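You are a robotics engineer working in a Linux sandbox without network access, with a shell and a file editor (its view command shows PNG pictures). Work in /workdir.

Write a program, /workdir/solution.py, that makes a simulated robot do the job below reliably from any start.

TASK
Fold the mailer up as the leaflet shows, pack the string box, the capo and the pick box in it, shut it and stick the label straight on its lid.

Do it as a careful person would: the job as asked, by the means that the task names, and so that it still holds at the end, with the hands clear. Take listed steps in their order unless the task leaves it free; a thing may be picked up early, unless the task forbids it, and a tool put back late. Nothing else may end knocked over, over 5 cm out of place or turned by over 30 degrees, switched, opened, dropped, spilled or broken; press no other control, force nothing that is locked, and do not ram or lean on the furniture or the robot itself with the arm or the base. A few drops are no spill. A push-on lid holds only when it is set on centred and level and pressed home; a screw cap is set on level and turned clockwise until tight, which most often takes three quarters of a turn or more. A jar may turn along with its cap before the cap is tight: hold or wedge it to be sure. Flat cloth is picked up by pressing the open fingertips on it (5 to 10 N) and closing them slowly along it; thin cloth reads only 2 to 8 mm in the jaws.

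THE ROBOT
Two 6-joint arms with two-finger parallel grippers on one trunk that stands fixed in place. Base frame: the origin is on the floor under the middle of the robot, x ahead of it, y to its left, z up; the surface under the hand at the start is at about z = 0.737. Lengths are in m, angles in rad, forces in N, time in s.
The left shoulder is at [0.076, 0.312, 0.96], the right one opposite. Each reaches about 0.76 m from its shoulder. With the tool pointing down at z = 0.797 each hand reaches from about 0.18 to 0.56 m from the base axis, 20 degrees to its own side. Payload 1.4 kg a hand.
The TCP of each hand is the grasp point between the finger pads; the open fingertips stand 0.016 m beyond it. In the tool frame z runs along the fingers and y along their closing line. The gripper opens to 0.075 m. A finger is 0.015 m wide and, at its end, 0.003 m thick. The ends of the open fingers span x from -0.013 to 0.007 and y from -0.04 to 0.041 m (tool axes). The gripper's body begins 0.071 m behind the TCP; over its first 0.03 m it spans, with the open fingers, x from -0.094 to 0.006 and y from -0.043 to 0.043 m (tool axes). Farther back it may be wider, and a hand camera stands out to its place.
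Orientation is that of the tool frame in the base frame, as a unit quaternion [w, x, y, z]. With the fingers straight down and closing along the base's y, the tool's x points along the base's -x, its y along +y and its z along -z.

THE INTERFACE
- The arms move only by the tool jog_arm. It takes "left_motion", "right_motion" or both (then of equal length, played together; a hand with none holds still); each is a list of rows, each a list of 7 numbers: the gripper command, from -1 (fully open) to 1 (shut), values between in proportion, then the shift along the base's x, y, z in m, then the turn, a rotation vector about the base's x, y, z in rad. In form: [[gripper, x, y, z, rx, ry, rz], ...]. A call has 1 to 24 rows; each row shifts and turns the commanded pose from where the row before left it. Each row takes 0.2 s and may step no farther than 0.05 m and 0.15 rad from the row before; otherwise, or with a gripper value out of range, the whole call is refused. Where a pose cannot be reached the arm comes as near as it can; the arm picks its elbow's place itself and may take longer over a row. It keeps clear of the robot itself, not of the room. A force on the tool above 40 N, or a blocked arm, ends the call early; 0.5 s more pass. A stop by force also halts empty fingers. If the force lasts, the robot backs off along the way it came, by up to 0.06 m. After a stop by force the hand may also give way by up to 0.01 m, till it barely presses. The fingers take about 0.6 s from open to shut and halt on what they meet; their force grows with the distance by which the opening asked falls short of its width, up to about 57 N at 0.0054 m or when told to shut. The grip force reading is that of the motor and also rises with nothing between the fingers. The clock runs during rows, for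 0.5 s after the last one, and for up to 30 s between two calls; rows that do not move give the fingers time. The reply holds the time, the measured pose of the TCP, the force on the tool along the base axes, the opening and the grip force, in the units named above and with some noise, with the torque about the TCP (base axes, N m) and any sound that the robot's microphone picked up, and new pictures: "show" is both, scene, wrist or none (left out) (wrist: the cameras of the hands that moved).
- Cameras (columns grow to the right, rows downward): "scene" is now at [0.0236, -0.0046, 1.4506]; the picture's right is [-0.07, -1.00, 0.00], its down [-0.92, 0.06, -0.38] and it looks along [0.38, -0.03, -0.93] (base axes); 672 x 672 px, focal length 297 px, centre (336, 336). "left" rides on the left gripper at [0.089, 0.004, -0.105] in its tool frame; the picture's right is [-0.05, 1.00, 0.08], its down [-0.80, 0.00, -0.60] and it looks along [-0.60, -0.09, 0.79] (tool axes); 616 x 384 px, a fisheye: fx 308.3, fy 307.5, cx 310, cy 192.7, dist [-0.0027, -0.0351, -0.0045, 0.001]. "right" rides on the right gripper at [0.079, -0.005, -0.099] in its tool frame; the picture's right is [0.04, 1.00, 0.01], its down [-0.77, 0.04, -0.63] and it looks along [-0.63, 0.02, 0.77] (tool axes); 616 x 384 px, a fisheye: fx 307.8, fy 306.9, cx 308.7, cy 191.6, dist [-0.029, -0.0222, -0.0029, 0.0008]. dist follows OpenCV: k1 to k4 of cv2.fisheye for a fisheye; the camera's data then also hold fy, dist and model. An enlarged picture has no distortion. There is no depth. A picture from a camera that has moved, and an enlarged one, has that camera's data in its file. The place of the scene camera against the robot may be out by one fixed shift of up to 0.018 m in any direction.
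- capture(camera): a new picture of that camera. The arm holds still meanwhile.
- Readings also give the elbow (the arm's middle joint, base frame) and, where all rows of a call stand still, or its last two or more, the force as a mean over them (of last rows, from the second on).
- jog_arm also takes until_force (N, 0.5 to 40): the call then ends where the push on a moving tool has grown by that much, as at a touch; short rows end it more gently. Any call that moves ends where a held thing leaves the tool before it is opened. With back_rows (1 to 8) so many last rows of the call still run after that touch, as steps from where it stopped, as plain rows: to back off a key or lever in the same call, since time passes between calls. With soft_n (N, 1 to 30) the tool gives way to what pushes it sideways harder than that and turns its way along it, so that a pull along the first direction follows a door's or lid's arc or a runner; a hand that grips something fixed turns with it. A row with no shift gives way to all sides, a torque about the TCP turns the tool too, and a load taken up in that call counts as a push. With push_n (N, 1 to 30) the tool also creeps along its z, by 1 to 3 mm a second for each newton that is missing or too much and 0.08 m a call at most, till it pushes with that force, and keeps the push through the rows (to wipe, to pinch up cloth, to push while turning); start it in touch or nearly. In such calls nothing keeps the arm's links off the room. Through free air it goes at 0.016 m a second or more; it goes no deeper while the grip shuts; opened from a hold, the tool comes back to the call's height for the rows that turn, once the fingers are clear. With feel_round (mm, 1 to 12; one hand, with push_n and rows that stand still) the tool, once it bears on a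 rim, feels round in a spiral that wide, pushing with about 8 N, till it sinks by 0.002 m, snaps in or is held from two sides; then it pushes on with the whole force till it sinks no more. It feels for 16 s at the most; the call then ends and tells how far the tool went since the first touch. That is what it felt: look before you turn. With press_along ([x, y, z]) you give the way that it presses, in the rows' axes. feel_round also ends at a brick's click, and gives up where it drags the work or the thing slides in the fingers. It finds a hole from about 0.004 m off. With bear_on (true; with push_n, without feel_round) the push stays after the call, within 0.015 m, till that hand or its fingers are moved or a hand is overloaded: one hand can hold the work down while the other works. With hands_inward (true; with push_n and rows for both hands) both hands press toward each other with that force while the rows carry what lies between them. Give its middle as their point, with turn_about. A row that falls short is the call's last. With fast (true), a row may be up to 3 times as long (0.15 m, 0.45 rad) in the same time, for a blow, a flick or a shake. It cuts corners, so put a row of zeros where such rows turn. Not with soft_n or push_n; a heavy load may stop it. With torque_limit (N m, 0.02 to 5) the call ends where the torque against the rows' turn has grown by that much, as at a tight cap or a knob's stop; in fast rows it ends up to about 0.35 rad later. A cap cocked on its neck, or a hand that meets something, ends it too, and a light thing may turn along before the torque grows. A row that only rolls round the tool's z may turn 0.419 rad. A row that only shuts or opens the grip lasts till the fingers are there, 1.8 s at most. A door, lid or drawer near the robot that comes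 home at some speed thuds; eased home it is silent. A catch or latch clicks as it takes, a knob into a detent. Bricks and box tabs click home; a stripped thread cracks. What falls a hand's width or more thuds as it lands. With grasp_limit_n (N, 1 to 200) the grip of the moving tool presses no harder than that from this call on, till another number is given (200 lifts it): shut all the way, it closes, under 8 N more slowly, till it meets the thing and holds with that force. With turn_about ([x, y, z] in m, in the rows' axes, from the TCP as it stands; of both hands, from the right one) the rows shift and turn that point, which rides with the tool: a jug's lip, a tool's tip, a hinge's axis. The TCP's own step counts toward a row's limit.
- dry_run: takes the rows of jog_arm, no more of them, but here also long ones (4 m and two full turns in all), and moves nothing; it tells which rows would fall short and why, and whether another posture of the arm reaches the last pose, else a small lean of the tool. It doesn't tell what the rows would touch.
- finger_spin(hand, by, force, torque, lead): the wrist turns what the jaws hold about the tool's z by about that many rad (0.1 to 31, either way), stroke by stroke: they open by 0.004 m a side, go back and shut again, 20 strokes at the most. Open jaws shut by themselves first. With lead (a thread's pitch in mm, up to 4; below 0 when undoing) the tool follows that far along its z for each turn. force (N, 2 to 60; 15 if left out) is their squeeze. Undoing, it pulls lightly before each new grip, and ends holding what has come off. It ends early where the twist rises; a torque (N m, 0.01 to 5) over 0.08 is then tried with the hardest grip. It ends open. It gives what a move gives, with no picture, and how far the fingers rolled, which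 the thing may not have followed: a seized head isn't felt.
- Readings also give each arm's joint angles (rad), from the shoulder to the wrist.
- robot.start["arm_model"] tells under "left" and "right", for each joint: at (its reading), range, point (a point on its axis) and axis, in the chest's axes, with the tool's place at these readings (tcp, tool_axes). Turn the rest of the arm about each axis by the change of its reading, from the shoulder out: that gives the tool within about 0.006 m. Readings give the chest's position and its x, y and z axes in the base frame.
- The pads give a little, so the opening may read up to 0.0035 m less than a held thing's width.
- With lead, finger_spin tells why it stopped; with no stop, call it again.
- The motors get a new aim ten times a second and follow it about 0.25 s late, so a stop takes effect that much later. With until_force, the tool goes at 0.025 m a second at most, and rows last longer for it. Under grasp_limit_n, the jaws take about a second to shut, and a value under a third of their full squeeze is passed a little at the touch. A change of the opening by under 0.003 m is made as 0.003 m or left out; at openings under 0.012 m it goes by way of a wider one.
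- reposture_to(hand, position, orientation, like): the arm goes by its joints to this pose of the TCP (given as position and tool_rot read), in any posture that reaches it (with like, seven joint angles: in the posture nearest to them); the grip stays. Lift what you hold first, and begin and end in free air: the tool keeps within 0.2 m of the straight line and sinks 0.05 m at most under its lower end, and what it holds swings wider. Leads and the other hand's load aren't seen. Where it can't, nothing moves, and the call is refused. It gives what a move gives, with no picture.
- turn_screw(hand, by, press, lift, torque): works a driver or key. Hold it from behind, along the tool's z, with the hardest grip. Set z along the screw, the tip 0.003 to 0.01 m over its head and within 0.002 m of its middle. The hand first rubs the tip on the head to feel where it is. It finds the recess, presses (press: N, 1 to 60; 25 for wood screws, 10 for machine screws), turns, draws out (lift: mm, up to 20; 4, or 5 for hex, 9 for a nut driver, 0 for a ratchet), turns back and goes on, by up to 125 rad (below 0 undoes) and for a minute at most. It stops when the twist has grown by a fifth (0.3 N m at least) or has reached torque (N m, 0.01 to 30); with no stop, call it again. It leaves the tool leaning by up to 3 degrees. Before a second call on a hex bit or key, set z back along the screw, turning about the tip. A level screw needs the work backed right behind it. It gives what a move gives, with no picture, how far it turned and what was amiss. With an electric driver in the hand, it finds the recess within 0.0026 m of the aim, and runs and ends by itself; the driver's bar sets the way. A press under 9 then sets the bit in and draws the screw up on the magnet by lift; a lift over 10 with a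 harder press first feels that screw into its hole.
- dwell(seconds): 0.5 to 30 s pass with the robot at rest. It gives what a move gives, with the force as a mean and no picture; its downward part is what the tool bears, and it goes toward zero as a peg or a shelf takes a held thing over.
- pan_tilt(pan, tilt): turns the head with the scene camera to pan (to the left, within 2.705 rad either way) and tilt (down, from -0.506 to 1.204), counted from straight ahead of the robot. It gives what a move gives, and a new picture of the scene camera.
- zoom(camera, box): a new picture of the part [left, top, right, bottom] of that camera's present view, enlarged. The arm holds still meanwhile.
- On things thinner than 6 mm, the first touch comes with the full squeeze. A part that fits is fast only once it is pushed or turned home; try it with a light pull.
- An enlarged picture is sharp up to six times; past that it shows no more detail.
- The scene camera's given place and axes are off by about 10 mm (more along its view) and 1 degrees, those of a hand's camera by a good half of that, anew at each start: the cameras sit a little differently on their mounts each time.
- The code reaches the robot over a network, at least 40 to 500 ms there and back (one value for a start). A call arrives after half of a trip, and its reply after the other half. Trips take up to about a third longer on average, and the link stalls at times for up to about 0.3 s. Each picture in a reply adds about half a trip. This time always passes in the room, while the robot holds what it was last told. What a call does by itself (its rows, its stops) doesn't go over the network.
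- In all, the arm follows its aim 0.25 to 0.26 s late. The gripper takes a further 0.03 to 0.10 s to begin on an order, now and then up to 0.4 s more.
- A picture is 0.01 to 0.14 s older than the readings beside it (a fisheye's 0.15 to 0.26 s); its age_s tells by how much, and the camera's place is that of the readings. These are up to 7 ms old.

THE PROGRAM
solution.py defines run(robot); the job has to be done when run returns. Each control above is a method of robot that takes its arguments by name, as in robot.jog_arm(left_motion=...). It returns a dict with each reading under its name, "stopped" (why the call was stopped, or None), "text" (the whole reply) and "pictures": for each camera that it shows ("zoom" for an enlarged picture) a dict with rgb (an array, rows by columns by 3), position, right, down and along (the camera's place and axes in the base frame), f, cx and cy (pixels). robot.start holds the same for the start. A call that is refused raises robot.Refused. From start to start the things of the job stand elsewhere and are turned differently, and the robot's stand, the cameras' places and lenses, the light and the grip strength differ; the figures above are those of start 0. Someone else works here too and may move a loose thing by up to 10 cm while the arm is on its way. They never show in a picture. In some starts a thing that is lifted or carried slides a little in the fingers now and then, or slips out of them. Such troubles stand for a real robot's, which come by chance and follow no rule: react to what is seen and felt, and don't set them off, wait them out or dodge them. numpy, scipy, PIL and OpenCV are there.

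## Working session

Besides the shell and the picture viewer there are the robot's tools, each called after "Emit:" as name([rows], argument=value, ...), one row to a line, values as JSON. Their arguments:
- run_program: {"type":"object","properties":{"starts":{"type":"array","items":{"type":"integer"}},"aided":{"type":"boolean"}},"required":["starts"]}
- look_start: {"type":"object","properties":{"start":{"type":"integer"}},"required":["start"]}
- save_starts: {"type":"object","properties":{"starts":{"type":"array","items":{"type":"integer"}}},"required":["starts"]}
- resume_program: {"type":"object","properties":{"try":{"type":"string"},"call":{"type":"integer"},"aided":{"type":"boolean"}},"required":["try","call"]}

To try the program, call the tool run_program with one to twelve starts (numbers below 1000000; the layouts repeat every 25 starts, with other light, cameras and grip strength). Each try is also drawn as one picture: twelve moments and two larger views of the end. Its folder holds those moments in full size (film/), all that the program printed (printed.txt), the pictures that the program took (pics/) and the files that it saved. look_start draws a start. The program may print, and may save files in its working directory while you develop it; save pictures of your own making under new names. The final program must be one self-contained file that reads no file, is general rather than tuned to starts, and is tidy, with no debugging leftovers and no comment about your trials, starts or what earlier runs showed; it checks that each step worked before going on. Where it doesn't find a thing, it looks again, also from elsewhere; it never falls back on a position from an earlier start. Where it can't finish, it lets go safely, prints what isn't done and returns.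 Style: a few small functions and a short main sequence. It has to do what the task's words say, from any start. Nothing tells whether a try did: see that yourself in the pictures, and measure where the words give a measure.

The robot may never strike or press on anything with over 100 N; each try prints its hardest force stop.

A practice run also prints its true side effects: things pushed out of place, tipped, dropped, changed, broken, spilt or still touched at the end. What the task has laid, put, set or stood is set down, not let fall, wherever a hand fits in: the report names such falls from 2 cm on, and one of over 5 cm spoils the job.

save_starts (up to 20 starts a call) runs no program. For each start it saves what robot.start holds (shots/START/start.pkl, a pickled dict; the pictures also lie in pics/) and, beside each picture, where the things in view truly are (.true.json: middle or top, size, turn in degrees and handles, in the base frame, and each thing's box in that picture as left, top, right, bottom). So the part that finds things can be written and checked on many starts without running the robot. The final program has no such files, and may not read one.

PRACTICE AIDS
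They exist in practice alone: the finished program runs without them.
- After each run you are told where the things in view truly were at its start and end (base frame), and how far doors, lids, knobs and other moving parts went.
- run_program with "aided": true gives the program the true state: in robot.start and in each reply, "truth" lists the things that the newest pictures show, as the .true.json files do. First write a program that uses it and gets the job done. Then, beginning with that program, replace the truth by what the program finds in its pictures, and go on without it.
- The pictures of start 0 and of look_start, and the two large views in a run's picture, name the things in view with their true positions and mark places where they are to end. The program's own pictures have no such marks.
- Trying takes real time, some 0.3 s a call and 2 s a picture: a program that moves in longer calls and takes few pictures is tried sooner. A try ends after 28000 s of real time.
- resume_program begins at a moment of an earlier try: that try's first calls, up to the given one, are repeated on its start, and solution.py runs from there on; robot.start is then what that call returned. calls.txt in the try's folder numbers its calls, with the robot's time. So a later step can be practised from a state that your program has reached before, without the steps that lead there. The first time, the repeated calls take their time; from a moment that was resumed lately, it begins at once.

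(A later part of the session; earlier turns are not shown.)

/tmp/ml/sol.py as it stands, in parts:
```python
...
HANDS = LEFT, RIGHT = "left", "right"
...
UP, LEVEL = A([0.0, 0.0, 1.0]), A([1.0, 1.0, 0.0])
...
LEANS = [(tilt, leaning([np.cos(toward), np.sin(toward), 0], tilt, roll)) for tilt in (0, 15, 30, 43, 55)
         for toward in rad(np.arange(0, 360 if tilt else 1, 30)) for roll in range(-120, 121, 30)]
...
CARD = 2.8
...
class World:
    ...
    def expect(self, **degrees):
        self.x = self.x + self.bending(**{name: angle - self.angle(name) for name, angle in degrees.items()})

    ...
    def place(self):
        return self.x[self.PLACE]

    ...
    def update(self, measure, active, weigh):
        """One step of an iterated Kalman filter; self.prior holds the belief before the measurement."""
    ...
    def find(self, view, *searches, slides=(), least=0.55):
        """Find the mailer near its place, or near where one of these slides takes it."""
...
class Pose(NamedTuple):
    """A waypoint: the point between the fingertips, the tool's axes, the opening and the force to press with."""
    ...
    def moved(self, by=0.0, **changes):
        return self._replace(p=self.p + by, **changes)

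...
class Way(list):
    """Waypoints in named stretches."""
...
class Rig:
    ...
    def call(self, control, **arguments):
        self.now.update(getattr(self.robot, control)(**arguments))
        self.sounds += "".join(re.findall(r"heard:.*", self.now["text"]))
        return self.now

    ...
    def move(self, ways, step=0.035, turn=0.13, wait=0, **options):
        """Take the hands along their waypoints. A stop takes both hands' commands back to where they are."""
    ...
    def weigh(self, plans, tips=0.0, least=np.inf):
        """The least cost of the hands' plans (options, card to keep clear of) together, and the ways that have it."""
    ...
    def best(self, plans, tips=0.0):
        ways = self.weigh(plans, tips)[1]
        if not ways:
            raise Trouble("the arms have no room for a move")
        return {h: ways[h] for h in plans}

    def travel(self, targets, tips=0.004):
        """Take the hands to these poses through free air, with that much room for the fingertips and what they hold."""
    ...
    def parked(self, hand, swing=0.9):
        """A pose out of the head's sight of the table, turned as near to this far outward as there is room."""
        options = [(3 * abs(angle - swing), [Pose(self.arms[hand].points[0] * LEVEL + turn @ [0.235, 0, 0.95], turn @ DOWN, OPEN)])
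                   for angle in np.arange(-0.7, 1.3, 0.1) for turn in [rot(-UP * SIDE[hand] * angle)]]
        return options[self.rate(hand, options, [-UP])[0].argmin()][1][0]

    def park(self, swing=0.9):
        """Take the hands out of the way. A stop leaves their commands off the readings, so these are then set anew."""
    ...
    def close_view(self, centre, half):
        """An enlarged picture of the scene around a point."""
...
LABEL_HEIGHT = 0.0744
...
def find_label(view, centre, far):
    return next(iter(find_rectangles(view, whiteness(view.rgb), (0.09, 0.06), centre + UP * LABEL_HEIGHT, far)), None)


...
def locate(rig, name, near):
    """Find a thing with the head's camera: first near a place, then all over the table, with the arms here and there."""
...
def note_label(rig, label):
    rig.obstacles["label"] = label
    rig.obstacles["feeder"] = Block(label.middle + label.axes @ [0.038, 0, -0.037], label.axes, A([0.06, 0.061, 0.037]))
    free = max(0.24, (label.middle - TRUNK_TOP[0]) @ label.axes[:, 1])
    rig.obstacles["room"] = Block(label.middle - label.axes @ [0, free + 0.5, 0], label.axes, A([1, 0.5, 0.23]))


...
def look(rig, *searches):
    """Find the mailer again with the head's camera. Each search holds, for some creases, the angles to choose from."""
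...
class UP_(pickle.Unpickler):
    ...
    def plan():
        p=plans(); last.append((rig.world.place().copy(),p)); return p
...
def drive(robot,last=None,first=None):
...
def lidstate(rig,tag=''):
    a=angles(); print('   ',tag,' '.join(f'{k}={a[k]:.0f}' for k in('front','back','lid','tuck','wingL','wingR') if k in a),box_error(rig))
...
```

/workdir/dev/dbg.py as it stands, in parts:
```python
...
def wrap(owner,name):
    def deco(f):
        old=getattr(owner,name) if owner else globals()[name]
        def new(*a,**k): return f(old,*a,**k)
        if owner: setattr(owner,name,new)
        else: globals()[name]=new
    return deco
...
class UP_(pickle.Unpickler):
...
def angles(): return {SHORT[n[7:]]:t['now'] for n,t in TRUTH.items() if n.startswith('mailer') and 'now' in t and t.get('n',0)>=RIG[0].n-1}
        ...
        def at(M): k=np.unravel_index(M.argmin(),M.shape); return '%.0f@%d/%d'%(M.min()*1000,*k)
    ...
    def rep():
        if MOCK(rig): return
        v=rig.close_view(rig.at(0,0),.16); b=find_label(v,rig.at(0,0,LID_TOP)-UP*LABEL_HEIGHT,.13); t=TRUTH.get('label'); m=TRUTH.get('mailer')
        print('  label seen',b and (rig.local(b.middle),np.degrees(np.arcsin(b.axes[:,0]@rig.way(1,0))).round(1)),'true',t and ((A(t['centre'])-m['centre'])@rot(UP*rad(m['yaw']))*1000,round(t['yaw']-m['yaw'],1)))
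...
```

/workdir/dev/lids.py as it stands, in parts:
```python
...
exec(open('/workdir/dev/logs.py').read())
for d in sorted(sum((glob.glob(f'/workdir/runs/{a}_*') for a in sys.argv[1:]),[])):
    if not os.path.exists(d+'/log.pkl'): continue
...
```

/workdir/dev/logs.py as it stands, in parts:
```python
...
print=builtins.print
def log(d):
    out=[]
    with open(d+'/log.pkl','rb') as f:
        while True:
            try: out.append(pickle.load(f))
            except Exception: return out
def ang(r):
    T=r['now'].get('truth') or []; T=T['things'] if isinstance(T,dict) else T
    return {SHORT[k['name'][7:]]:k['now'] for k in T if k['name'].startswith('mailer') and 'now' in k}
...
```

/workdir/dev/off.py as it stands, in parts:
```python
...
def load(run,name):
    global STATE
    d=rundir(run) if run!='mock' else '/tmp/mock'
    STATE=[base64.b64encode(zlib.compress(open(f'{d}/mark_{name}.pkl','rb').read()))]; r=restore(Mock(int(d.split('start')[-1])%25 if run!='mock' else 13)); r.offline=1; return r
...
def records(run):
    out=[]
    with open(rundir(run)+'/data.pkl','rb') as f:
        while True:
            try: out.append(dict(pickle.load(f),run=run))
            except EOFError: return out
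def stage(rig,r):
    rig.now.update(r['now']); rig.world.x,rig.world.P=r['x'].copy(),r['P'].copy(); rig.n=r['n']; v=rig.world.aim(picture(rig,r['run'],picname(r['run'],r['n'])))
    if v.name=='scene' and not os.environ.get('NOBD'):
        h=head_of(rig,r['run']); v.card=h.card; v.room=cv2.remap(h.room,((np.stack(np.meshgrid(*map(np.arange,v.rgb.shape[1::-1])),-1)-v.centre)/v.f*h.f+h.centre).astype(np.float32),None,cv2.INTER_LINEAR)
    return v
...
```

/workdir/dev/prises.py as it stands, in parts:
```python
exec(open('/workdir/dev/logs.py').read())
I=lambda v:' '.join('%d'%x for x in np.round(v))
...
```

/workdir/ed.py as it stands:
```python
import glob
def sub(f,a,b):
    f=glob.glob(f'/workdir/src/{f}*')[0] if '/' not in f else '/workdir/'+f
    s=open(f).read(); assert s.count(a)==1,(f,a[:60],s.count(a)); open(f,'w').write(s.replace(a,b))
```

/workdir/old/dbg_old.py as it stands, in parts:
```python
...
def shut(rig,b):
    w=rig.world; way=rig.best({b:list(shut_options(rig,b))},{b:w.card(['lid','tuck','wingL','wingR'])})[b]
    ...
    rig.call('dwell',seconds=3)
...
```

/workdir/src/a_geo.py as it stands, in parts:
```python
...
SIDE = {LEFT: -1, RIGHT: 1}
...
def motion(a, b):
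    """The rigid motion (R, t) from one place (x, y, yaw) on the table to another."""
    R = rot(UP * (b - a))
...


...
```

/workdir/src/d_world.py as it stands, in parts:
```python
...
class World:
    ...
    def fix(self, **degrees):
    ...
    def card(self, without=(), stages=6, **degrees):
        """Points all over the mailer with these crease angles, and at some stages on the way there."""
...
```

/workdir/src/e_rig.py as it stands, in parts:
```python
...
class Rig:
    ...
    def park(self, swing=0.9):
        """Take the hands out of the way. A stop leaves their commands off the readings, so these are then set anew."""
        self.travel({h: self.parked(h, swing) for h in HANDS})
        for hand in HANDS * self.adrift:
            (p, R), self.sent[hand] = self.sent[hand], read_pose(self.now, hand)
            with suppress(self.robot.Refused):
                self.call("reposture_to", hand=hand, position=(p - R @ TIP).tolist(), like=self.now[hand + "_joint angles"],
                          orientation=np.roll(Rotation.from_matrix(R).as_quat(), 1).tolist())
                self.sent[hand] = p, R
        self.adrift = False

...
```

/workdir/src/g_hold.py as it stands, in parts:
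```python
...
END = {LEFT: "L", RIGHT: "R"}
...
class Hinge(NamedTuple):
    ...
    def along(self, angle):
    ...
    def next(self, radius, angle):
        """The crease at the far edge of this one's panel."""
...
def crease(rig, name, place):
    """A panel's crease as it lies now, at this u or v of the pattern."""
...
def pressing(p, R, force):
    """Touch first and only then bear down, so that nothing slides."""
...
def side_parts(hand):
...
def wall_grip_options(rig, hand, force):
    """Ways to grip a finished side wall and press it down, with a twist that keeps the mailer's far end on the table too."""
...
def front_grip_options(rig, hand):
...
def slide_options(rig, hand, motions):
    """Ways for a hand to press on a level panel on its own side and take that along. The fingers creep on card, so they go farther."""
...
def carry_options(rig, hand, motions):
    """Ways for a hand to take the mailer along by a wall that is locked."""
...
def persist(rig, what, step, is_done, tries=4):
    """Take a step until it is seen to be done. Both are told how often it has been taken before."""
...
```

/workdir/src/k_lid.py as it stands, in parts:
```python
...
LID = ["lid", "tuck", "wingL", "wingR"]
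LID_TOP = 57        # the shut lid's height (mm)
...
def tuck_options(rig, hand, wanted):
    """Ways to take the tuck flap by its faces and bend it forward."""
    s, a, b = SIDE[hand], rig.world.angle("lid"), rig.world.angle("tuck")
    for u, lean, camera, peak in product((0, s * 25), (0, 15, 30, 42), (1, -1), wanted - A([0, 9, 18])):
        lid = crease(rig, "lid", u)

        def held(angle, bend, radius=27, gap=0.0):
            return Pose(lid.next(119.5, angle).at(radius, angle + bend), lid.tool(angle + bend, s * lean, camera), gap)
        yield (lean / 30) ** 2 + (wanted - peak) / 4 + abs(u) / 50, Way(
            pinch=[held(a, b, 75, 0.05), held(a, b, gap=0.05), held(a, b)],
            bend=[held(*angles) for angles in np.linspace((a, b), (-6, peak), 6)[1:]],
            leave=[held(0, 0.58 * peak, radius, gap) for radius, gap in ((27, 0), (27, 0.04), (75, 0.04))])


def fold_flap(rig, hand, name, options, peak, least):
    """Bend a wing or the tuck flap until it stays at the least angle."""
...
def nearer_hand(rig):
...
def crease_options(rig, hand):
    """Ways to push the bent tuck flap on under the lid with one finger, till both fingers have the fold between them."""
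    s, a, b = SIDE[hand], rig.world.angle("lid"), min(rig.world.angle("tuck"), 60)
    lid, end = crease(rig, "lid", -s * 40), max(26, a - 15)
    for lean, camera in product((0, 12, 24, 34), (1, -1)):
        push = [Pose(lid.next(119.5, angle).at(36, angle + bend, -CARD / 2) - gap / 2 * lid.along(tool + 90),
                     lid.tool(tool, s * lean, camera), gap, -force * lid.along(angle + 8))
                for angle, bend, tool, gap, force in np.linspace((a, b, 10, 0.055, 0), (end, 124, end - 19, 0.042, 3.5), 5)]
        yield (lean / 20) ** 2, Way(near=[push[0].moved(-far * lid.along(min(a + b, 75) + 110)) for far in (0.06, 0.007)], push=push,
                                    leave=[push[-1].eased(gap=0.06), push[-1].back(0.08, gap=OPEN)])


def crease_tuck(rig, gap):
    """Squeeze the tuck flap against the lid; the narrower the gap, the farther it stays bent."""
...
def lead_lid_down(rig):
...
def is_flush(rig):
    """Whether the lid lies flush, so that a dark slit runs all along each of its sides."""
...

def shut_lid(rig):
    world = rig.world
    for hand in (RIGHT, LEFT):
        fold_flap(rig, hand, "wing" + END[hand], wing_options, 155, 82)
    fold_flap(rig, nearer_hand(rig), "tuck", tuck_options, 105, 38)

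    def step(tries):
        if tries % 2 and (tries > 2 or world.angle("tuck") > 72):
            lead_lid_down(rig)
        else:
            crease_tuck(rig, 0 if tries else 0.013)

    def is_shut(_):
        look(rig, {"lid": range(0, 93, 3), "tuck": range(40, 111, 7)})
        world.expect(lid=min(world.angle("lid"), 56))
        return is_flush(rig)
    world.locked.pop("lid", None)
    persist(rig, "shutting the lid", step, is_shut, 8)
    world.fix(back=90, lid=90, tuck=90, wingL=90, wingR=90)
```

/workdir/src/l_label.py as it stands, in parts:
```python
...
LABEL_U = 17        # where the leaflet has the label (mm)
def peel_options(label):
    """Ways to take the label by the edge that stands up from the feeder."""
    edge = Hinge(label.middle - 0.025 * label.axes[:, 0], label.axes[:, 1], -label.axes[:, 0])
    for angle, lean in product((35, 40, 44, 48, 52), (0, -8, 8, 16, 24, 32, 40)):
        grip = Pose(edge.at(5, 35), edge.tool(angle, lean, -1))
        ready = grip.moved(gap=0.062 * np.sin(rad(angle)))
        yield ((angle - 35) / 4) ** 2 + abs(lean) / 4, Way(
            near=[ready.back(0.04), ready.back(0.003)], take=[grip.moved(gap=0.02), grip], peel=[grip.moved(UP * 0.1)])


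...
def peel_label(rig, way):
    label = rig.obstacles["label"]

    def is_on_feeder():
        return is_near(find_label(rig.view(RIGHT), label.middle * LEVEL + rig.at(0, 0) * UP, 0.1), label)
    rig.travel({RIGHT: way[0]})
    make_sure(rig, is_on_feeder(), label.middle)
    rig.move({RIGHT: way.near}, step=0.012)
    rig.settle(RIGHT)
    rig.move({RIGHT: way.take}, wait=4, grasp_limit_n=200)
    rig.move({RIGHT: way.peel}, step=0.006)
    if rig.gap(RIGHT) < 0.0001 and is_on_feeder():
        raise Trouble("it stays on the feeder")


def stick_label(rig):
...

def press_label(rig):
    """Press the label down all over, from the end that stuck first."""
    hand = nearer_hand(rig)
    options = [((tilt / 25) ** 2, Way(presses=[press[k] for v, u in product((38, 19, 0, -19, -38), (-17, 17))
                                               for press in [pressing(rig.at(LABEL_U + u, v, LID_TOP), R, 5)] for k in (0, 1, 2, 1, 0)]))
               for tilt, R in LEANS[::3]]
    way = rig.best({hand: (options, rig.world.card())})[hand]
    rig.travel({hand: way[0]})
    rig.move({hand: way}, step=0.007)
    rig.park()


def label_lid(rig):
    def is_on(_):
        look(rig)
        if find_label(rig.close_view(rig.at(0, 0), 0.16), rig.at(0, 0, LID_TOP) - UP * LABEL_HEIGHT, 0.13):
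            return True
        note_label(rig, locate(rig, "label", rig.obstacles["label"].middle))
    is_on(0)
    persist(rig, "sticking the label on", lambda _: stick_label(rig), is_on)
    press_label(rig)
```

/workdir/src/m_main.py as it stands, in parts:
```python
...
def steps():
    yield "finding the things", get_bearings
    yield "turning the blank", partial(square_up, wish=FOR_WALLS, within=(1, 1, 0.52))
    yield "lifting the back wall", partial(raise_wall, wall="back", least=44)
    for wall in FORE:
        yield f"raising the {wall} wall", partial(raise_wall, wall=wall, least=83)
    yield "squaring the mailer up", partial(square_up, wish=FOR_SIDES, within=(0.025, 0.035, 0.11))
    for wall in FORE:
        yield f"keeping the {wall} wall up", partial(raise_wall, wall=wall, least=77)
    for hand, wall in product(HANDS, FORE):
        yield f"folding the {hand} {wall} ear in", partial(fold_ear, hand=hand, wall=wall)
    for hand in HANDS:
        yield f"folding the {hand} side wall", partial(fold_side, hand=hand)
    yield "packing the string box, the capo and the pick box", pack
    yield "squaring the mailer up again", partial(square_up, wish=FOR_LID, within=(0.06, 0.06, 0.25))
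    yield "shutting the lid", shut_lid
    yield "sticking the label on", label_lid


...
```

```bash
cd /workdir && cat > /tmp/e1.py <<'E'
from ed import sub
sub('k_', "np.linspace((a, b), (-6, peak), 6)", "np.linspace((a, b), (-14, peak), 6)")
sub('k_', """    lid, end = crease(rig, "lid", -s * 40), max(26, a - 15)
    for lean, camera in product((0, 12, 24, 34), (1, -1)):
        push = [Pose(lid.next(119.5, angle).at(36, angle + bend, -CARD / 2) - gap / 2 * lid.along(tool + 90),
                     lid.tool(tool, s * lean, camera), gap, -force * lid.along(angle + 8))
                for angle, bend, tool, gap, force in np.linspace((a, b, 10, 0.055, 0), (end, 124, end - 19, 0.042, 3.5), 5)]
""", """    lid, tense, end = crease(rig, "lid", -s * 40), np.clip(45, a, a + 20), max(26, a - 15)
    # The lid is tipped first: only its spring keeps the flap from running away under the finger.
    stages = [(a, b, 10, 0.055, 0), *np.linspace((tense, b + 10, 10, 0.055, 0.5), (end, 124, end - 19, 0.042, 3.5), 4)]
    for lean, camera in product((0, 12, 24, 34), (1, -1)):
        push = [Pose(lid.next(119.5, angle).at(36, angle + bend, -CARD / 2) - gap / 2 * lid.along(tool + 90),
                     lid.tool(tool, s * lean, camera), gap, -force * lid.along(angle + 8)) for angle, bend, tool, gap, force in stages]
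""")
old=open('src/k_lid.py').read(); old=old[old.index('def shut_lid'):]
sub('k_', old, '''def press_lid(rig, spots, force):
    """Press on these spots (u, v) of the lid, one after the other."""
    hand, options = nearer_hand(rig), []
    for tilt, R in LEANS[::3]:
        presses = [pressing(rig.at(*spot, LID_TOP), R, force)[k] for spot in spots for k in (0, 1, 2, 1, 0)]
        options.append(((tilt / 25) ** 2, [presses[0].moved(UP * 0.04)] + presses))
    way = rig.best({hand: (options, rig.world.card(LID))})[hand]
    rig.travel({hand: way[0]})
    rig.move({hand: way}, step=0.007)


def fold_flaps(rig):
    for hand in (RIGHT, LEFT):
        fold_flap(rig, hand, "wing" + END[hand], wing_options, 155, 82)
    fold_flap(rig, nearer_hand(rig), "tuck", tuck_options, 105, 38)


def shut_lid(rig):
    """Shut the lid unless it is shut. Its tuck flap is to stay short of a right angle, for it holds by springing against the front wall."""
    world = rig.world

    def step(tries):
        if world.angle("lid") > 66:
            press_lid(rig, [(0, -50)], 12)
        elif tries % 2 and (tries > 2 or world.angle("tuck") > 68):
            lead_lid_down(rig)
        else:
            crease_tuck(rig, 0.024 - 0.002 * tries)

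    def is_shut(_):
        world.locked.pop("lid", None), world.locked.pop("tuck", None)
        look(rig, {"lid": range(0, 93, 3), "tuck": range(40, 104, 7)})
        return is_flush(rig)
    if world.angle("lid") < 66 or not is_shut(0):
        persist(rig, "shutting the lid", step, is_shut, 8)
    world.fix(back=90, lid=90, tuck=90, wingL=90, wingR=90)
''')
old=open('src/l_label.py').read(); old=old[old.index('def press_label'):]
sub('l_', old, '''def label_lid(rig):
    def is_on(_):
        shut_lid(rig)
        if find_label(rig.close_view(rig.at(0, 0), 0.16), rig.at(0, 0, LID_TOP) - UP * LABEL_HEIGHT, 0.13):
            return True
        note_label(rig, locate(rig, "label", rig.obstacles["label"].middle))
    is_on(0)
    persist(rig, "sticking the label on", lambda _: stick_label(rig), is_on)
    press_lid(rig, [(LABEL_U + u, v) for v, u in product((38, 19, 0, -19, -38), (-17, 17))], 5)
    rig.park()
''')
sub('l_', '''    rig.move({RIGHT: way.take}, wait=4, grasp_limit_n=200)
    rig.move({RIGHT: way.peel}, step=0.006)
''', '''    with suppress(Trouble):     # the pinch may jolt the arm
        rig.move({RIGHT: way.take}, wait=4, grasp_limit_n=200)
    rig.move({RIGHT: way.take[-1:] + way.peel}, step=0.006)
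    rig.realign()
''')
sub('l_', "by the edge that stands up from the feeder", "by the end that juts out from the feeder")
sub('e_', '''        """Take the hands out of the way. A stop leaves their commands off the readings, so these are then set anew."""
        self.travel({h: self.parked(h, swing) for h in HANDS})
''', '''        self.travel({h: self.parked(h, swing) for h in HANDS})
        self.realign()

    def realign(self):
        """A stop leaves the hands' commands off the readings; set them anew, in free air."""
''')
sub('m_', '''    yield "shutting the lid", shut_lid
    yield "sticking the label on", label_lid
''', '''    yield "folding the lid's flaps", fold_flaps
    yield "shutting the lid", shut_lid
    yield "sticking the label on", label_lid
    yield "keeping the lid shut", shut_lid
''')
E
PYTHONPATH=. python3 /tmp/e1.py; sed -n 31,94p src/d_world.py; sed -n 277,313p src/d_world.py; grep -n "LEANS =" -A3 src/*.py; grep -n "press_label\|shut_lid\|is_flush\|def drive" -A1 dev/dbg.py | cut -c1-250
```

```text
class World:
    """A running estimate, with its covariance, of the arms' and cameras' errors and of the mailer's state."""

    OFFSET = {"left": slice(0, 6), "right": slice(6, 12)}           # joint offsets
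    PLAY = {"left": slice(12, 18), "right": slice(18, 24)}          # the joints' play in the newest picture
    MOUNT = {"left": slice(24, 30), "right": slice(30, 36), "scene": slice(36, 42)}
    BOX = slice(42, 48)                                             # x, y, z, two tilts, yaw
    PLACE = [42, 43, 47]                                            # x, y, yaw
    STAND = {"left": slice(48, 54), "right": slice(54, 60)}         # shift and turn of a whole arm
    FOLDS = slice(60, 60 + len(CREASES))
    SLIDES = np.eye(FOLDS.stop)[PLACE] * [[0.001], [0.001], [0.005]]        # the mailer's least moves on the table
    HOME = {"left": A([0.4, 0.28, 0.8]), "right": A([0.4, -0.28, 0.8])}     # where the readings are truest

    def __init__(self, arms):
        self.arms, self.locked = arms, {}       # the angles of the creases that are known to stay as they are
        self.packed = False
        joints, mount, stand = rad([0.5, 0.5, 0.5, 2, 2, 2.2]), [0.004, 0.004, 0.008] + [0.007] * 3, [0.0025] * 3 + [0.005, 0.005, 0]
        spread = np.r_[joints, joints, np.zeros(12), mount, mount, 0.012, 0.012, 0.018, [0.015] * 3, np.zeros(6), stand, stand, np.zeros(len(CREASES))]
        self.x, ties = np.zeros(len(spread)), np.eye(len(spread))
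        for hand, arm in arms.items():
            q = arm.inverse(self.HOME[hand], DOWN)
            p, _, points, axes = arm.forward(q)
            lever = np.cross(axes, points - p).T
            ties[self.STAND[hand], self.OFFSET[hand]][:3] = lever
            self.x[self.STAND[hand]] = [*(lever @ arm.sag(q)), -0.0035 * SIDE[hand], -0.011, 0]
        self.P = ties * (spread ** 2 + 1e-12) @ ties.T

    def reset(self, index, value, spread):
        self.x[index] = value
        self.P[index, :] = self.P[:, index] = 0
        k = np.arange(len(self.x))[index]
        self.P[k, k] = np.square(spread) + 1e-12

    def loosen(self, shift=0.004, turn=2.0):
        """Allow for the mailer having slid on the table."""
        self.P[self.PLACE, self.PLACE] += A([shift, shift, rad(turn)]) ** 2

    def expect(self, **degrees):
        self.x = self.x + self.bending(**{name: angle - self.angle(name) for name, angle in degrees.items()})

    def fix(self, **degrees):
        self.expect(**degrees)
        self.locked.update(degrees)

    def angle(self, name):
        return float(np.degrees(self.x[self.FOLDS][CREASES.index(name)]))

    def box(self, x=None):
        b = (self.x if x is None else x)[self.BOX]
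        return rot([0, 0, b[5]]) @ rot([b[3], b[4], 0]), b[:3].copy()

    def place(self):
        return self.x[self.PLACE]

    def panels(self, x=None):
        return fold((self.x if x is None else x)[self.FOLDS], *self.box(x))

    def card(self, without=(), stages=6, **degrees):
        """Points all over the mailer with these crease angles, and at some stages on the way there."""
        now = self.x[self.FOLDS]
        later = [rad(degrees[name]) if name in degrees else angle for name, angle in zip(CREASES, now)]
        return np.concatenate([PANEL_POINTS[name] @ R.T + t for angles in np.linspace(later, now, stages if degrees else 1)
                               for name, (R, t) in fold(angles, *self.box()).items() if name not in without])

    def bending(self, **degrees):
        """The change of the state that bends these creases by so much."""
        return np.r_[np.zeros(self.FOLDS.start), rad([degrees.get(name, 0) for name in CREASES])]

    def search_folds(self, view, choices):
        """Of the angles to choose from for each crease, take those that best fit a picture."""
        bends = A(list(product(*choices.values()))) - [self.angle(name) for name in choices]
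        self.search(view, [self.bending(**dict(zip(choices, bend))) for bend in bends], 0.2 * np.abs(bends).sum(1))

    def raised(self):
        return [name for name, (R, t) in self.panels().items() if (PANEL_POINTS[name] @ R[2] + t[2]).max() > self.box()[1][2] + 0.007]

    def bend_to(self, view, searches, slides, scales):
        """Fit the raised panels to a picture near their angles, after choosing from the angles that the searches hold."""
        for choices in searches:
            self.search_folds(view, choices)
        loose = [name for name in self.raised() if name not in self.locked]
        bends = [self.bending(**{name: 1}) for name in loose] + [
            self.bending(**{"outer" + end: 1, "top" + end: -1.4}) for end in "LR" if "outer" + end in loose]
        self.nudge(view, [*bends, *slides], scales)

    def find(self, view, *searches, slides=(), least=0.55):
        """Find the mailer near its place, or near where one of these slides takes it."""
        self.expect(**self.locked)
        start, found = self.x, []
        for slide, folds_first in product([0, *slides], (False, True)):
            self.x = start + slide
            if folds_first:
                self.bend_to(view, searches, [], (5,))
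            self.nudge(view, self.SLIDES, (8, 6, 4, 3, 2, 1.5, 1))
            self.bend_to(view, searches, self.SLIDES / 2, (5, 2, 1))
            found, self.x = found + [self.x - start], start
        self.search(view, found)
        self.reset(self.FOLDS, self.x[self.FOLDS], rad(1.5) * np.isin(CREASES, self.raised()))
        self.loosen()
        return self.see(view, WIDE[3:], least=least) or self.see(view, WIDE, least=0.65)

src/a_geo.py:73:LEANS = [(tilt, leaning([np.cos(toward), np.sin(toward), 0], tilt, roll)) for tilt in (0, 15, 30, 43, 55)
src/a_geo.py-74-         for toward in rad(np.arange(0, 360 if tilt else 1, 30)) for roll in range(-120, 121, 30)]
183:def drive(robot,last=None,first=None):
184-    rig=RIG[0]=restore(robot) if STATE else Rig(robot); todo=list(steps()); names=[n for n,_ in todo]
--
207:@wrap(None,'press_label')
208-def _(old,rig):
--
243:@wrap(None,'is_flush')
244-def _(old,rig):
```

```bash
cd /workdir && sed -n 183,260p dev/dbg.py | cut -c1-330
```

```text
def drive(robot,last=None,first=None):
    rig=RIG[0]=restore(robot) if STATE else Rig(robot); todo=list(steps()); names=[n for n,_ in todo]
    todo=todo[names.index(first or getattr(rig,'stage',names[0])):]; t0=time.time(); ok='ok'
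    try:
        for name,step in todo:
            rig.stage=name; rig.n=getattr(rig,'n',0); mark(rig)
            (mock_bearings if MOCK(rig) and step is get_bearings else step)(rig)
            if step is get_bearings: tell(rig,'bearings'); print('  table',(rig.table.middle-rig.table.axes[:,0]*.5)*1000,'leaflet',(rig.obstacles['leaflet'].middle-rig.obstacles['leaflet'].axes[:,0]*.5)*1000)
            if MOCK(rig): mark(rig,name.replace(' ','_'))
            if last and last in name: break
    except Exception as e:
        ok='FAILED '+name+': '+repr(e); print('ERROR',ok,[(f.name,f.lineno) for f in traceback.extract_tb(e.__traceback__) if f.name not in('new','_','st')][1:])
    if not MOCK(rig): mark(rig)
    print('END',ok,'t=%.0f real %.0f cpu %.0f'%(rig.now['t'],time.time()-t0,time.process_time()),'MB',__import__('resource').getrusage(0).ru_maxrss//1024)
    return rig
@wrap(None,'prise')
def _(old,rig,hand,way):
    old(rig,hand,way)
    if not MOCK(rig): tell(rig,' prised',False)
@wrap(None,'pinch')
def _(old,rig,hand,*a):
    try: old(rig,hand,*a)
    except Trouble:
        show(rig,hand); rig.view(hand); tell(rig,' nopinch',False); raise
@wrap(None,'press_label')
def _(old,rig):
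    def rep():
        if MOCK(rig): return
        v=rig.close_view(rig.at(0,0),.16); b=find_label(v,rig.at(0,0,LID_TOP)-UP*LABEL_HEIGHT,.13); t=TRUTH.get('label'); m=TRUTH.get('mailer')
        print('  label seen',b and (rig.local(b.middle),np.degrees(np.arcsin(b.axes[:,0]@rig.way(1,0))).round(1)),'true',t and ((A(t['centre'])-m['centre'])@rot(UP*rad(m['yaw']))*1000,round(t['yaw']-m['yaw'],1)))
    rep(); old(rig); rep()
def lidstate(rig,tag=''):
    a=angles(); print('   ',tag,' '.join(f'{k}={a[k]:.0f}' for k in('front','back','lid','tuck','wingL','wingR') if k in a),box_error(rig))
def watching(*names):
    def _w(self,hand,drift):
        a=angles(); show(self,hand,' '.join(f'{k}={a[k]:.0f}' for k in names if k in a))
    Rig.watch=_w
@wrap(None,'better_place')
def _(old,rig,plan,wish,least):
    c=COST[0]; g=old(rig,plan,wish,least)
    if g is not None: print('  here %.0f'%c,'-> goal (%.2f %.2f %.0f)'%(*g[:2],np.degrees(g[2])),'dislike %.0f'%place_dislikes(rig,wish)[np.abs(PLACES-g).sum(1).argmin()])
    return g
@wrap(Rig,'call')
def _(old,self,control,**k):
    r=old(self,control,**k)
    if not MOCK(self):
        fs=[f.name+':%d'%f.lineno for f in traceback.extract_stack() if f.name not in('new','_','st','call','move','push','<lambda>')]
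        with open('log.pkl','ab') as f: pickle.dump(dict(n=self.n,control=control,by=fs[-2:],now={k:v for k,v in r.items() if k!='pictures'},goal={h:tuple(g) for h,g in self.goal.items()},trim=dict(self.trim),pose={h:self.world.true_pose(h,self.joints(h),*read_pose(r,h)) for h in HANDS},x=self.world.x.copy()),f)
    return r
@wrap(None,'shows_in_slot')
def _(old,rig,name,view):
    if MOCK(rig): return np.abs(rig.local(rig.obstacles[name].middle)[:2]).max()<70
    r=old(rig,name,view); t=TRUTH.get(name); m=TRUTH.get('mailer')
    if t and m:
        l=(A(t['centre'])-m['centre'])@rot(UP*rad(m['yaw']))*1000
        if r or np.abs(l[:2]).max()<100: print('  slot',r,l.round(),'yaw %.0f'%((t['yaw']-m['yaw'])%180),'tilt',t['tilt'])
    return r
@wrap(None,'pick_up')
def _(old,rig,name,hand,way):
    t=rig.obstacles[name]; print('  pick',name,hand[0],'off %.0f gap %.0f'%(np.linalg.norm((way.take[0].p-t.middle)[:2])*1000,way.take[0].gap*1000),describe(rig,way.take[0])); return old(rig,name,hand,way)
@wrap(None,'is_flush')
def _(old,rig):
    if MOCK(rig): return rig.world.angle('lid')>55
    r=old(rig); print('  flush',r,'lid',angles().get('lid')); return r
```

```bash
cd /workdir && cat > /tmp/r6.py <<'E'
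exec(open('/workdir/dev/logs.py').read())
for d in sorted(sum((glob.glob(f'/workdir/runs/{a}_*') for a in sys.argv[1:]),[])):
    if not os.path.exists(d+'/log.pkl'): continue
    run=d[14:]; T={}; out=''; rig=None; R={r['n']:r for r in records(run)}; k=0
    for r in log(d):
        T.update(ang(r)); by=[b.split(':')[0] for b in r['by']]
        if r['control']=='zoom' and by[-2]=='look' and r['n'] in R and T.get('lid',0)>50 and (T['lid']<89 or k==0):
            k+=1
            rig=load(run,max(int(f.split('_')[-1][:-4]) for f in glob.glob(d+'/mark_*') if int(f.split('_')[-1][:-4])<r['n']))
            v=stage(rig,R[r['n']]); w=rig.world; w.locked.pop('lid',0); w.locked.pop('tuck',0); w.expect(lid=89,tuck=88)
            ok=w.find(v,{"lid": range(0, 93, 3), "tuck": range(40, 104, 7)},least=.53)
            out+=f" | {r['n']} L{T['lid']:.0f}~{w.angle('lid'):.0f} T{T['tuck']:.0f}~{w.angle('tuck'):.0f}{'' if ok else '?'}"
    if out: print(run.replace('_start','/'),out[:300],flush=True)
E
timeout 560 python3 /tmp/r6.py 121 124
```

```text
Traceback (most recent call last):
  File "/tmp/r6.py", line 1, in <module>
    exec(open('/workdir/dev/logs.py').read())
    ~~~~^^^^^^^^^^^^^^^^^^^^^^^^^^^^^^^^^^^^^
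  File "<string>", line 1, in <module>
  File "<string>", line 7, in <module>
  File "all", line 2490, in <module>
  File "all", line 2296, in deco
KeyError: 'press_label'
```

```bash
cd /workdir && python3 - <<'E'
s=open('dev/dbg.py').read()
s=s.replace("@wrap(None,'press_label')","@wrap(None,'label_lid')").replace("    rep(); old(rig); rep()","    old(rig); rep()")
s=s.replace("return rig.world.angle('lid')>55\n","return rig.world.angle('lid')>80\n").replace("print('  flush',r,'lid',angles().get('lid'))","print('  flush',r,'lid',angles().get('lid'),'~%.0f'%rig.world.angle('lid'))")
open('dev/dbg.py','w').write(s)
E
timeout 560 python3 /tmp/r6.py 121 124
```

```text
121/54  | 738 L91~92 T98~109
121/60  | 629 L91~116 T89~89
121/61  | 680 L91~112 T89~89
121/69  | 747 L55~58 T95~92 | 756 L56~54 T57~67 | 767 L55~56 T55~76 | 778 L55~54 T54~67 | 789 L55~54 T54~60
121/71  | 699 L91~115 T94~89
121/77  | 778 L91~90 T96~109 | 797 L81~81 T97~103
121/84  | 715 L91~105 T94~75
121/89  | 871 L91~89 T97~113
121/90  | 678 L91~112 T96~71
121/99  | 981 L91~90 T89~110
124/100  | 731 L90~90 T99~104 | 760 L79~56 T99~89 | 787 L65~57 T98~90
124/101  | 803 L91~91 T96~113 | 823 L78~88 T96~89 | 847 L76~87 T100~89
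124/102  | 875 L55~56 T97~85 | 905 L52~50 T103~96 | 912 L57~55 T102~92 | 919 L55~54 T102~90 | 978 L59~59 T102~96 | 1037 L58~57 T102~96
124/103  | 800 L91~92 T96~79
124/105  | 823 L91~91 T89~54
124/106  | 805 L90~114 T100~89
124/107  | 719 L91~90 T96~109
124/109  | 719 L91~107 T96~72
124/112  | 742 L91~92 T95~84 | 762 L81~71 T101~111
124/113  | 679 L91~60 T96~84
124/117  | 865 L91~104 T95~89
124/122  | 873 L91~91 T89~77
```

```bash
cd /workdir && cat > /tmp/e2.py <<'E'
from ed import sub
sub('k_', '''        world.locked.pop("lid", None), world.locked.pop("tuck", None)
        look(rig, {"lid": range(0, 93, 3), "tuck": range(40, 104, 7)})
        return is_flush(rig)
    if world.angle("lid") < 66 or not is_shut(0):
        persist(rig, "shutting the lid", step, is_shut, 8)
    world.fix(back=90, lid=90, tuck=90, wingL=90, wingR=90)
''', '''        look(rig, {"lid": range(0, 93, 3), "tuck": range(40, 104, 7)})
        return is_flush(rig)
    look(rig)
    if world.angle("lid") < 66 or not is_flush(rig):
        world.release("lid", "tuck")
        if world.angle("lid") < 66 or not is_shut(0):
            persist(rig, "shutting the lid", step, is_shut, 8)
        world.fix(back=90, lid=90, tuck=90, wingL=90, wingR=90)
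''')
sub('d_', '''    def angle(self, name):
''', '''    def release(self, *names):
        self.locked = {name: angle for name, angle in self.locked.items() if name not in names}

    def angle(self, name):
''')
sub('g_', '''def take_hold(rig, ways):''', '''def clamp_options(rig, hand):
    """Ways to bear on a finished side wall from outside, against the other hand."""
    s, options = SIDE[hand], []
    for tilt, R in LEANS:
        touch, out = Pose(rig.at(s * 104, 5, 22), R), rig.way(s, 0)
        if R[:, 2] @ out < -0.35:
            options.append((1 + (tilt / 35) ** 2, Way(hold=[touch.moved(out * 0.04 + UP * 0.05), touch.moved(out * 0.015), touch,
                                                             touch.moved(force=-5 * out - UP)])))
    return options


def take_hold(rig, ways):''')
sub('g_', '''def carry_options(rig, hand, motions):
    """Ways for a hand to take the mailer along by a wall that is locked."""
    grips, card = wall_grip_options(rig, hand, 0.5), rig.world.card(side_parts(hand) + ["front"])
    if rig.world.angle("outerR") > 80:
        grips += front_grip_options(rig, hand)
''', '''def carry_options(rig, hand, grips, motions):
    """Ways for a hand to take the mailer along with one of these grips."""
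    card = rig.world.card(side_parts(hand) + ["front"])
''')
sub('g_', '''    """Take the mailer over the table: by a wall if it is open and has a locked one, else under both hands."""
    world = rig.world
    motions = [motion(world.place(), place) for place in np.linspace(world.place(), goal, 5)]
    if world.angle("outerL") > 80 > world.angle("lid"):
        plans = [{h: (carry_options(rig, h, motions), [-UP])} for h in HANDS if world.angle("outer" + END[h]) > 80]
        ways = rig.best(min(plans, key=lambda plan: rig.weigh(plan)[0]))
    else:
        ways = rig.best({h: (slide_options(rig, h, motions), [-UP]) for h in HANDS})
''', '''    world = rig.world
    plans = moving_plans(rig, [motion(world.place(), place) for place in np.linspace(world.place(), goal, 5)])
    ways = rig.best(min(({h: (options, [-UP]) for h, options in plan.items()} for plan in plans), key=lambda plan: rig.weigh(plan)[0]))
''')
sub('g_', '''def move_mailer(rig, goal):
''', '''def moving_plans(rig, motions):
    """The hands' options for taking the mailer over the table: between them, by a locked wall while it is open, or else under them."""
    locked = [h for h in HANDS if rig.world.angle("outer" + END[h]) > 80]
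    if len(locked) == 2:
        yield {h: carry_options(rig, h, clamp_options(rig, h), motions) for h in HANDS}
    if locked and rig.world.angle("lid") < 80:
        for h in locked:
            yield {h: carry_options(rig, h, wall_grip_options(rig, h, 0.5) + front_grip_options(rig, h) * (len(locked) == 2), motions)}
    else:
        yield {h: slide_options(rig, h, motions) for h in HANDS}


def move_mailer(rig, goal):
''')
E
PYTHONPATH=. python3 /tmp/e2.py; grep -n "locked.pop" src/*.py; cat mk.py; cat allmock; ls dev | tr '\n' ' '; sed -n 60,74p src/a_geo.py
```

```text
src/f_find.py:195:            world.locked.pop("lid", None)
src/k_lid.py:47:    world.locked.pop(name, None)
#!/usr/bin/env python3
# mk.py EXP [RUN MARK]...: build solution.py from src + dev/dbg.py + dev/EXP.py (+ embedded states)
import sys,glob,os,zlib,base64
from m import rundir
s=''.join(open(f).read().rstrip()+'\n\n\n' for f in sorted(glob.glob('src/*.py')))
if sys.argv[1]=='final': s=s.rstrip()+'\n'
else:
    s+=open('dev/dbg.py').read()+'\n'; st=[]
    for run,mark in zip(sys.argv[2::2],sys.argv[3::2]):
        d=rundir(run) if run!='mock' else '/tmp/mock'; st.append(base64.b64encode(zlib.compress(open(f'{d}/mark_{mark}.pkl','rb').read()))); print('resume',os.path.basename(d),'call',mark)
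    s+='STATE=%r\n'%st
    s+=open(f'dev/{sys.argv[1]}.py').read()
open('solution.py','w').write(s); compile(s,'s','exec')
#!/bin/sh
mkdir -p /tmp/ml; cp solution.py /tmp/ml/sol.py
seq ${1:-0} ${2:-24} | OMP_NUM_THREADS=1 OPENBLAS_NUM_THREADS=1 xargs -P2 -I{} sh -c 'SOL=/tmp/ml/sol.py python3 dev/mock.py {} > /tmp/ml/{}.txt 2>&1'
all.py base.py bel.py cheat.py dbg.py ev.py ev2.py fr.py jq.py lg.py lib.py lids.py logs.py mock.py off.py one.py ov.py pk.py prises.py probe.py reach.py rect.py seg.py seg2.py sides.py sl.py sum.py tips.py top.py v.py var.py variants.py variants_old.py varshow.py vis.py walls.py x40.py x41.py x42.py x43.py x50.py     x = np.cross(y, z) if x is None else A(x, float)
    x = unit(x - z * (x @ z))
    return np.stack([x, np.cross(z, x), z], 1)


DOWN = frame([0, 0, -1], x=[-1, 0, 0])


def leaning(toward, tilt, roll):
    """Tool axes for a hand whose body leans by tilt toward a level direction, its camera rolled away from the robot."""
    return rot(np.cross(UP, unit(toward)) * rad(tilt)) @ rot(UP * rad(roll)) @ DOWN


LEANS = [(tilt, leaning([np.cos(toward), np.sin(toward), 0], tilt, roll)) for tilt in (0, 15, 30, 43, 55)
         for toward in rad(np.arange(0, 360 if tilt else 1, 30)) for roll in range(-120, 121, 30)]
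```

```bash
cd /workdir && sed -i 's/world.locked.pop("lid", None)/world.release("lid")/' src/f_find.py && sed -i 's/world.locked.pop(name, None)/world.release(name)/' src/k_lid.py && cat dev/x50.py dev/all.py; grep -n "def restore" -A16 dev/dbg.py | cut -c1-250; grep -n "'move_mailer'" -A8 dev/dbg.py | cut -c1-250; for s in 100 106 102 113; do ./tr 124_start$s | grep -E "lid's|shutting the lid 0" | tr '\n' ';'; echo; done
```

```text
def run(robot): drive(robot,last='right side wall')
def run(robot): drive(robot)
45:def restore(robot):
46-    d=min((UP_(io.BytesIO(zlib.decompress(base64.b64decode(s)))).load() for s in STATE),key=lambda d:abs(d['now']['t']-robot.start['t'])+100*sum(np.abs(A(d['now'][h+'_joint angles'])-robot.start[h+'_joint angles']).sum() for h in HANDS)); TRUTH.up
47-    for a in d['arms'].values(): a.straight=.2403; a.range[1:3,0]=-.6,.44
48-    if type(robot).__name__=="Mock": robot.resume(d)
49-    rig=RIG[0]=Rig.__new__(Rig); rig.robot=robot; rig.snags={h:[] for h in HANDS}; vars(rig).update(d); rig.now.update(robot.start); rig.world.arms=rig.arms; rig.world.locked={k:rig.world.angle(k)+(k in('front','back') and isinstance(rig.world.loc
50-    if MOCK(rig) and 'rundir' not in globals(): mock_vision(rig)
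51-    return rig
52-SHORT={'front wall':'front','back wall':'back','lid':'lid','tuck flap':'tuck'}
53-for s_,k_ in(('right','R'),('left','L')):
54-    for a_,b_ in(('front ear','fear'),('back ear','bear'),('outer wall','outer'),('wall top','top'),('inner wall','inner'),('lid wing','wing')): SHORT[s_+' '+a_]=b_+k_
55-def angles(): return {SHORT[n[7:]]:t['now'] for n,t in TRUTH.items() if n.startswith('mailer') and 'now' in t and t.get('n',0)>=RIG[0].n-1}
56-LAST={}
57-def box_error(rig):
58-    m=TRUTH.get('mailer')
59-    if not m: return ''
60-    e=rig.world.place()-[*m['centre'][:2],rad(m['yaw'])]; e=A([e[0]*1000,e[1]*1000,(np.degrees(e[2])+180)%360-180])
61-    return 'err %s'%e.round().astype(int)+(' TILT %s'%m['tilt'] if m['tilt']>1 else '')
116:@wrap(None,'move_mailer')
117-def _(old,rig,goal):
118-    print('  MOVE to (%.3f %.3f %.0f)'%(*goal[:2],np.degrees(goal[2])),'crowd',crowding(rig,np.linspace(rig.world.place(),goal,5))); old(rig,goal)
119-@wrap(World,'see')
120-def _(old,self,view,*a,**k):
121-    rig=RIG[0]
122-    if rig is not None and MOCK(rig) and not hasattr(rig,'offline'): return True
123-    p=self.place(); x0=self.x.copy(),self.P.copy(); r=old(self,view,*a,**k); d=self.place()-p
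124-    if rig is not None and not MOCK(rig) and not LOOKING and rig.stage!='finding the things': record(rig,view.name,x0,None)
569 - lid's right wing 0;585 - lid's left wing 0;614 - lid's tuck flap 0;630 - shutting the lid 0;
638 - lid's right wing 0;653 - lid's left wing 0;680 - lid's tuck flap 0;700 - shutting the lid 0;
764 - lid's right wing 0;793 - lid's left wing 0;809 - lid's tuck flap 0;825 - shutting the lid 0;
572 - lid's right wing 0;588 - lid's left wing 0;605 - lid's tuck flap 0;624 - shutting the lid 0;
```

```bash
cd /workdir && ./mk.py all && cp solution.py /tmp/ml/sol.py && (for n in 0 2; do OMP_NUM_THREADS=1 OPENBLAS_NUM_THREADS=1 SOL=/tmp/ml/sol.py python3 dev/mock.py $n > /tmp/ml/$n.txt 2>&1 & done; wait); for n in 0 2; do grep -A40 "right wing 0" /tmp/ml/$n.txt | cut -c1-200; done
```

```text
396 - folding the lid's right wing 0 t=698
396   plan 8 0s r[148  64 176] t40@1 c@-1 | l[-118  109   19] t44@171 c@-94
410 - folding the lid's left wing 0 t=729
410   plan 6 0s l[-148   64  176] t40@179 c@-179 | r[128 109  19] t52@9 c@-85
424 - folding the lid's tuck flap 0 t=760
424   plan 6 0s l[  0  66 251] t42@179 c@-179 | r[128 109  19] t52@9 c@-85
439 - shutting the lid 0 t=792
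439   plan 10 1s l[ 40  98 261] t35@-167 c@174 | r[128 109  19] t52@9 c@-85
460 - shutting the lid 1 t=824
460   plan 0 0s l[-45  32 213] t35@167 c@-174
482 - sticking the label on 0 t=853
482   best 0 r[369  33 100] t55@-83 c@7
482   here 35 -> goal (0.39 -0.00 -74) dislike 4
482   MOVE to (0.390 -0.000 -74) crowd [0. 0. 0. 0. 0.]
482   best 3 l[-144    5   72] t30@150 c@-30 | r[144   5  72] t30@-30 c@-120
491   plan 1 5s r[ 17   5 192] t34@-90 c@-0 | l[17 25 75] t55@134 c@-136
498   best 8 r[ 17   5 192] t34@-90 c@-0 | l[17 25 75] t55@134 c@-136
512   best 0 l[  0  38 115] t0@-180 c@134
523 END ok t=958 real 208 cpu 205 MB 324
mock calls 523 t 957.6999999999995
485 - folding the lid's right wing 0 t=865
485   here inf -> goal (0.37 0.06 -74) dislike 2
485   MOVE to (0.370 0.060 -74) crowd [0. 0. 0. 0. 0.]
485   best 4 l[-144    5   72] t30@-150 c@-33 | r[144   5  72] t30@-30 c@-147
494   plan 10 4s r[148  64 176] t40@1 c@-1 | l[-118  109   19] t44@171 c@-94
508 - folding the lid's left wing 0 t=910
508   here inf -> goal (0.37 0.10 -90) dislike 0
508   MOVE to (0.370 0.100 -90) crowd [0. 0. 0. 0. 0.]
508   best 4 l[-28 -61  89] t0@-70 c@-180
518   plan 7 3s l[-148   64  176] t40@179 c@-179 | r[118 109  19] t44@9 c@-86
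532 - folding the lid's tuck flap 0 t=959
532   plan 10 1s l[  0  66 251] t15@176 c@0 | r[118 109  19] t44@9 c@-86
546 - shutting the lid 0 t=987
546   plan 7 0s l[ 40  98 261] t26@-161 c@176 | r[118 109  19] t44@9 c@-86
567 - shutting the lid 1 t=1019
567   plan 0 0s l[-45  32 213] t35@167 c@-174
588 - sticking the label on 0 t=1047
588   best 0 r[330  72 100] t55@-81 c@9
588   here inf -> goal (0.41 0.06 -74) dislike 4
588   MOVE to (0.410 0.060 -74) crowd [0. 0. 0. 0. 0.]
588   best 3 l[-144    5   72] t30@150 c@-30 | r[144   5  72] t30@-30 c@-64
597   plan 3 5s r[ 17  -3 186] t42@-90 c@-0 | l[17 25 75] t55@164 c@-124
604   best 7 r[ 17  -3 186] t42@-90 c@-0 | l[17 25 75] t55@164 c@-124
617   best 0 l[  0  38 115] t0@-180 c@134
628 END ok t=1151 real 240 cpu 238 MB 300
mock calls 628 t 1150.700000000001
```

```bash
cd /workdir && cat > dev/x51.py <<'E'
def fold_flaps(rig): fold_flap(rig, nearer_hand(rig), "tuck", tuck_options, 105, 38)
def run(robot):
    rig=drive(robot,first="folding the lid's flaps"); rig.call('dwell',seconds=20); rig.close_view(rig.at(0,0),.16); lidstate(rig,'after 20 s')
E
./mk.py x51 124_start100 614 124_start106 680 124_start113 605
```

```text
resume 124_start100 call 614
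resume 124_start106 call 680
resume 124_start113 call 605
```

Emit:
resume_program(try="124_start100", call=614, aided=true)

```text
start 100: the program ran to its end; ended at 1479 s after 138 calls; force stops 1, the hardest at 40 N; side effects: none; picture: runs/125_start100/film.png
truly, at the start (base frame, m): mailer middle [0.401, -0.107, 0.739], turned -34.0 degrees; string box middle [0.373, 0.289, 0.752], turned -86.0 degrees; mailer inside top [0.403, -0.104, 0.74], turned -34.0 degrees; capo middle [0.459, 0.3, 0.753], turned -82.0 degrees; pick box middle [0.559, 0.306, 0.753], turned -177.0 degrees; label middle [0.484, -0.361, 0.812], turned -83.0 degrees; mailer left front ear middle [0.251, -0.112, 0.739], turned to -0.0 degrees (shut 90.0, open 0.0); mailer front wall middle [0.352, -0.181, 0.739], turned to 0.0 degrees (shut 90.0, open 0.0); mailer left lid wing middle [0.41, 0.101, 0.739], turned to 0.0 degrees (shut 90.0, open 0.0); mailer left outer wall middle [0.296, -0.037, 0.739], turned to 0.0 degrees (shut 90.0, open 0.0); mailer left wall top middle [0.27, -0.02, 0.739], turned to 0.0 degrees (shut 90.0, open 0.0); mailer left back ear middle [0.348, 0.034, 0.739], turned to 0.0 degrees (shut 90.0, open 0.0); mailer left inner wall middle [0.245, -0.003, 0.739], turned to 0.0 degrees (shut 90.0, open 0.0); mailer back wall middle [0.45, -0.033, 0.739], turned to -0.0 degrees (shut 90.0, open 0.0); spares tray middle [0.459, 0.3, 0.742], turned -82.0 degrees; mailer lid middle [0.499, 0.04, 0.739], turned to 0.0 degrees (shut 90.0, open 0.0)
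truly, at the end (base frame, m): mailer middle [0.447, -0.003, 0.739], turned -81.0 degrees; mailer inside top [0.451, -0.003, 0.74], turned -81.0 degrees; pick box middle [0.427, 0.05, 0.751], turned -170.0 degrees; label middle [0.453, -0.022, 0.793], turned -81.0 degrees; empty can middle [0.146, -0.712, 0.953], turned -176.0 degrees; empty can middle [0.061, -0.719, 0.953], turned -176.0 degrees; chess clock middle [0.047, 0.74, 0.752], turned -171.0 degrees; spares tray middle [0.459, 0.3, 0.742], turned -82.0 degrees; label feeder middle [0.522, -0.356, 0.775], turned -83.0 degrees
truly, parts that move: mailer left front ear turns from 90 (shut) to 0 (open) degrees: -0 at the start, -69.1 to 160.4 on the way, 89.5 at the end; mailer front wall turns from 90 (shut) to 0 (open) degrees: 0 at the start, 0 to 158.2 on the way, 89.3 at the end; mailer left lid wing turns from 90 (shut) to 0 (open) degrees: 0 at the start, 0 to 144.7 on the way, 87.8 at the end; mailer left outer wall turns from 90 (shut) to 0 (open) degrees: 0 at the start, -3.1 to 90.5 on the way, 89.5 at the end; mailer left wall top turns from 90 (shut) to 0 (open) degrees: 0 at the start, 0 to 155.2 on the way, 93.4 at the end; mailer left back ear turns from 90 (shut) to 0 (open) degrees: 0 at the start, -30.7 to 166.6 on the way, 89.6 at the end; mailer left inner wall turns from 90 (shut) to 0 (open) degrees: 0 at the start, -3.8 to 111.9 on the way, 86.8 at the end; mailer back wall turns from 90 (shut) to 0 (open) degrees: -0 at the start, -0 to 148.5 on the way, 91.2 at the end
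```

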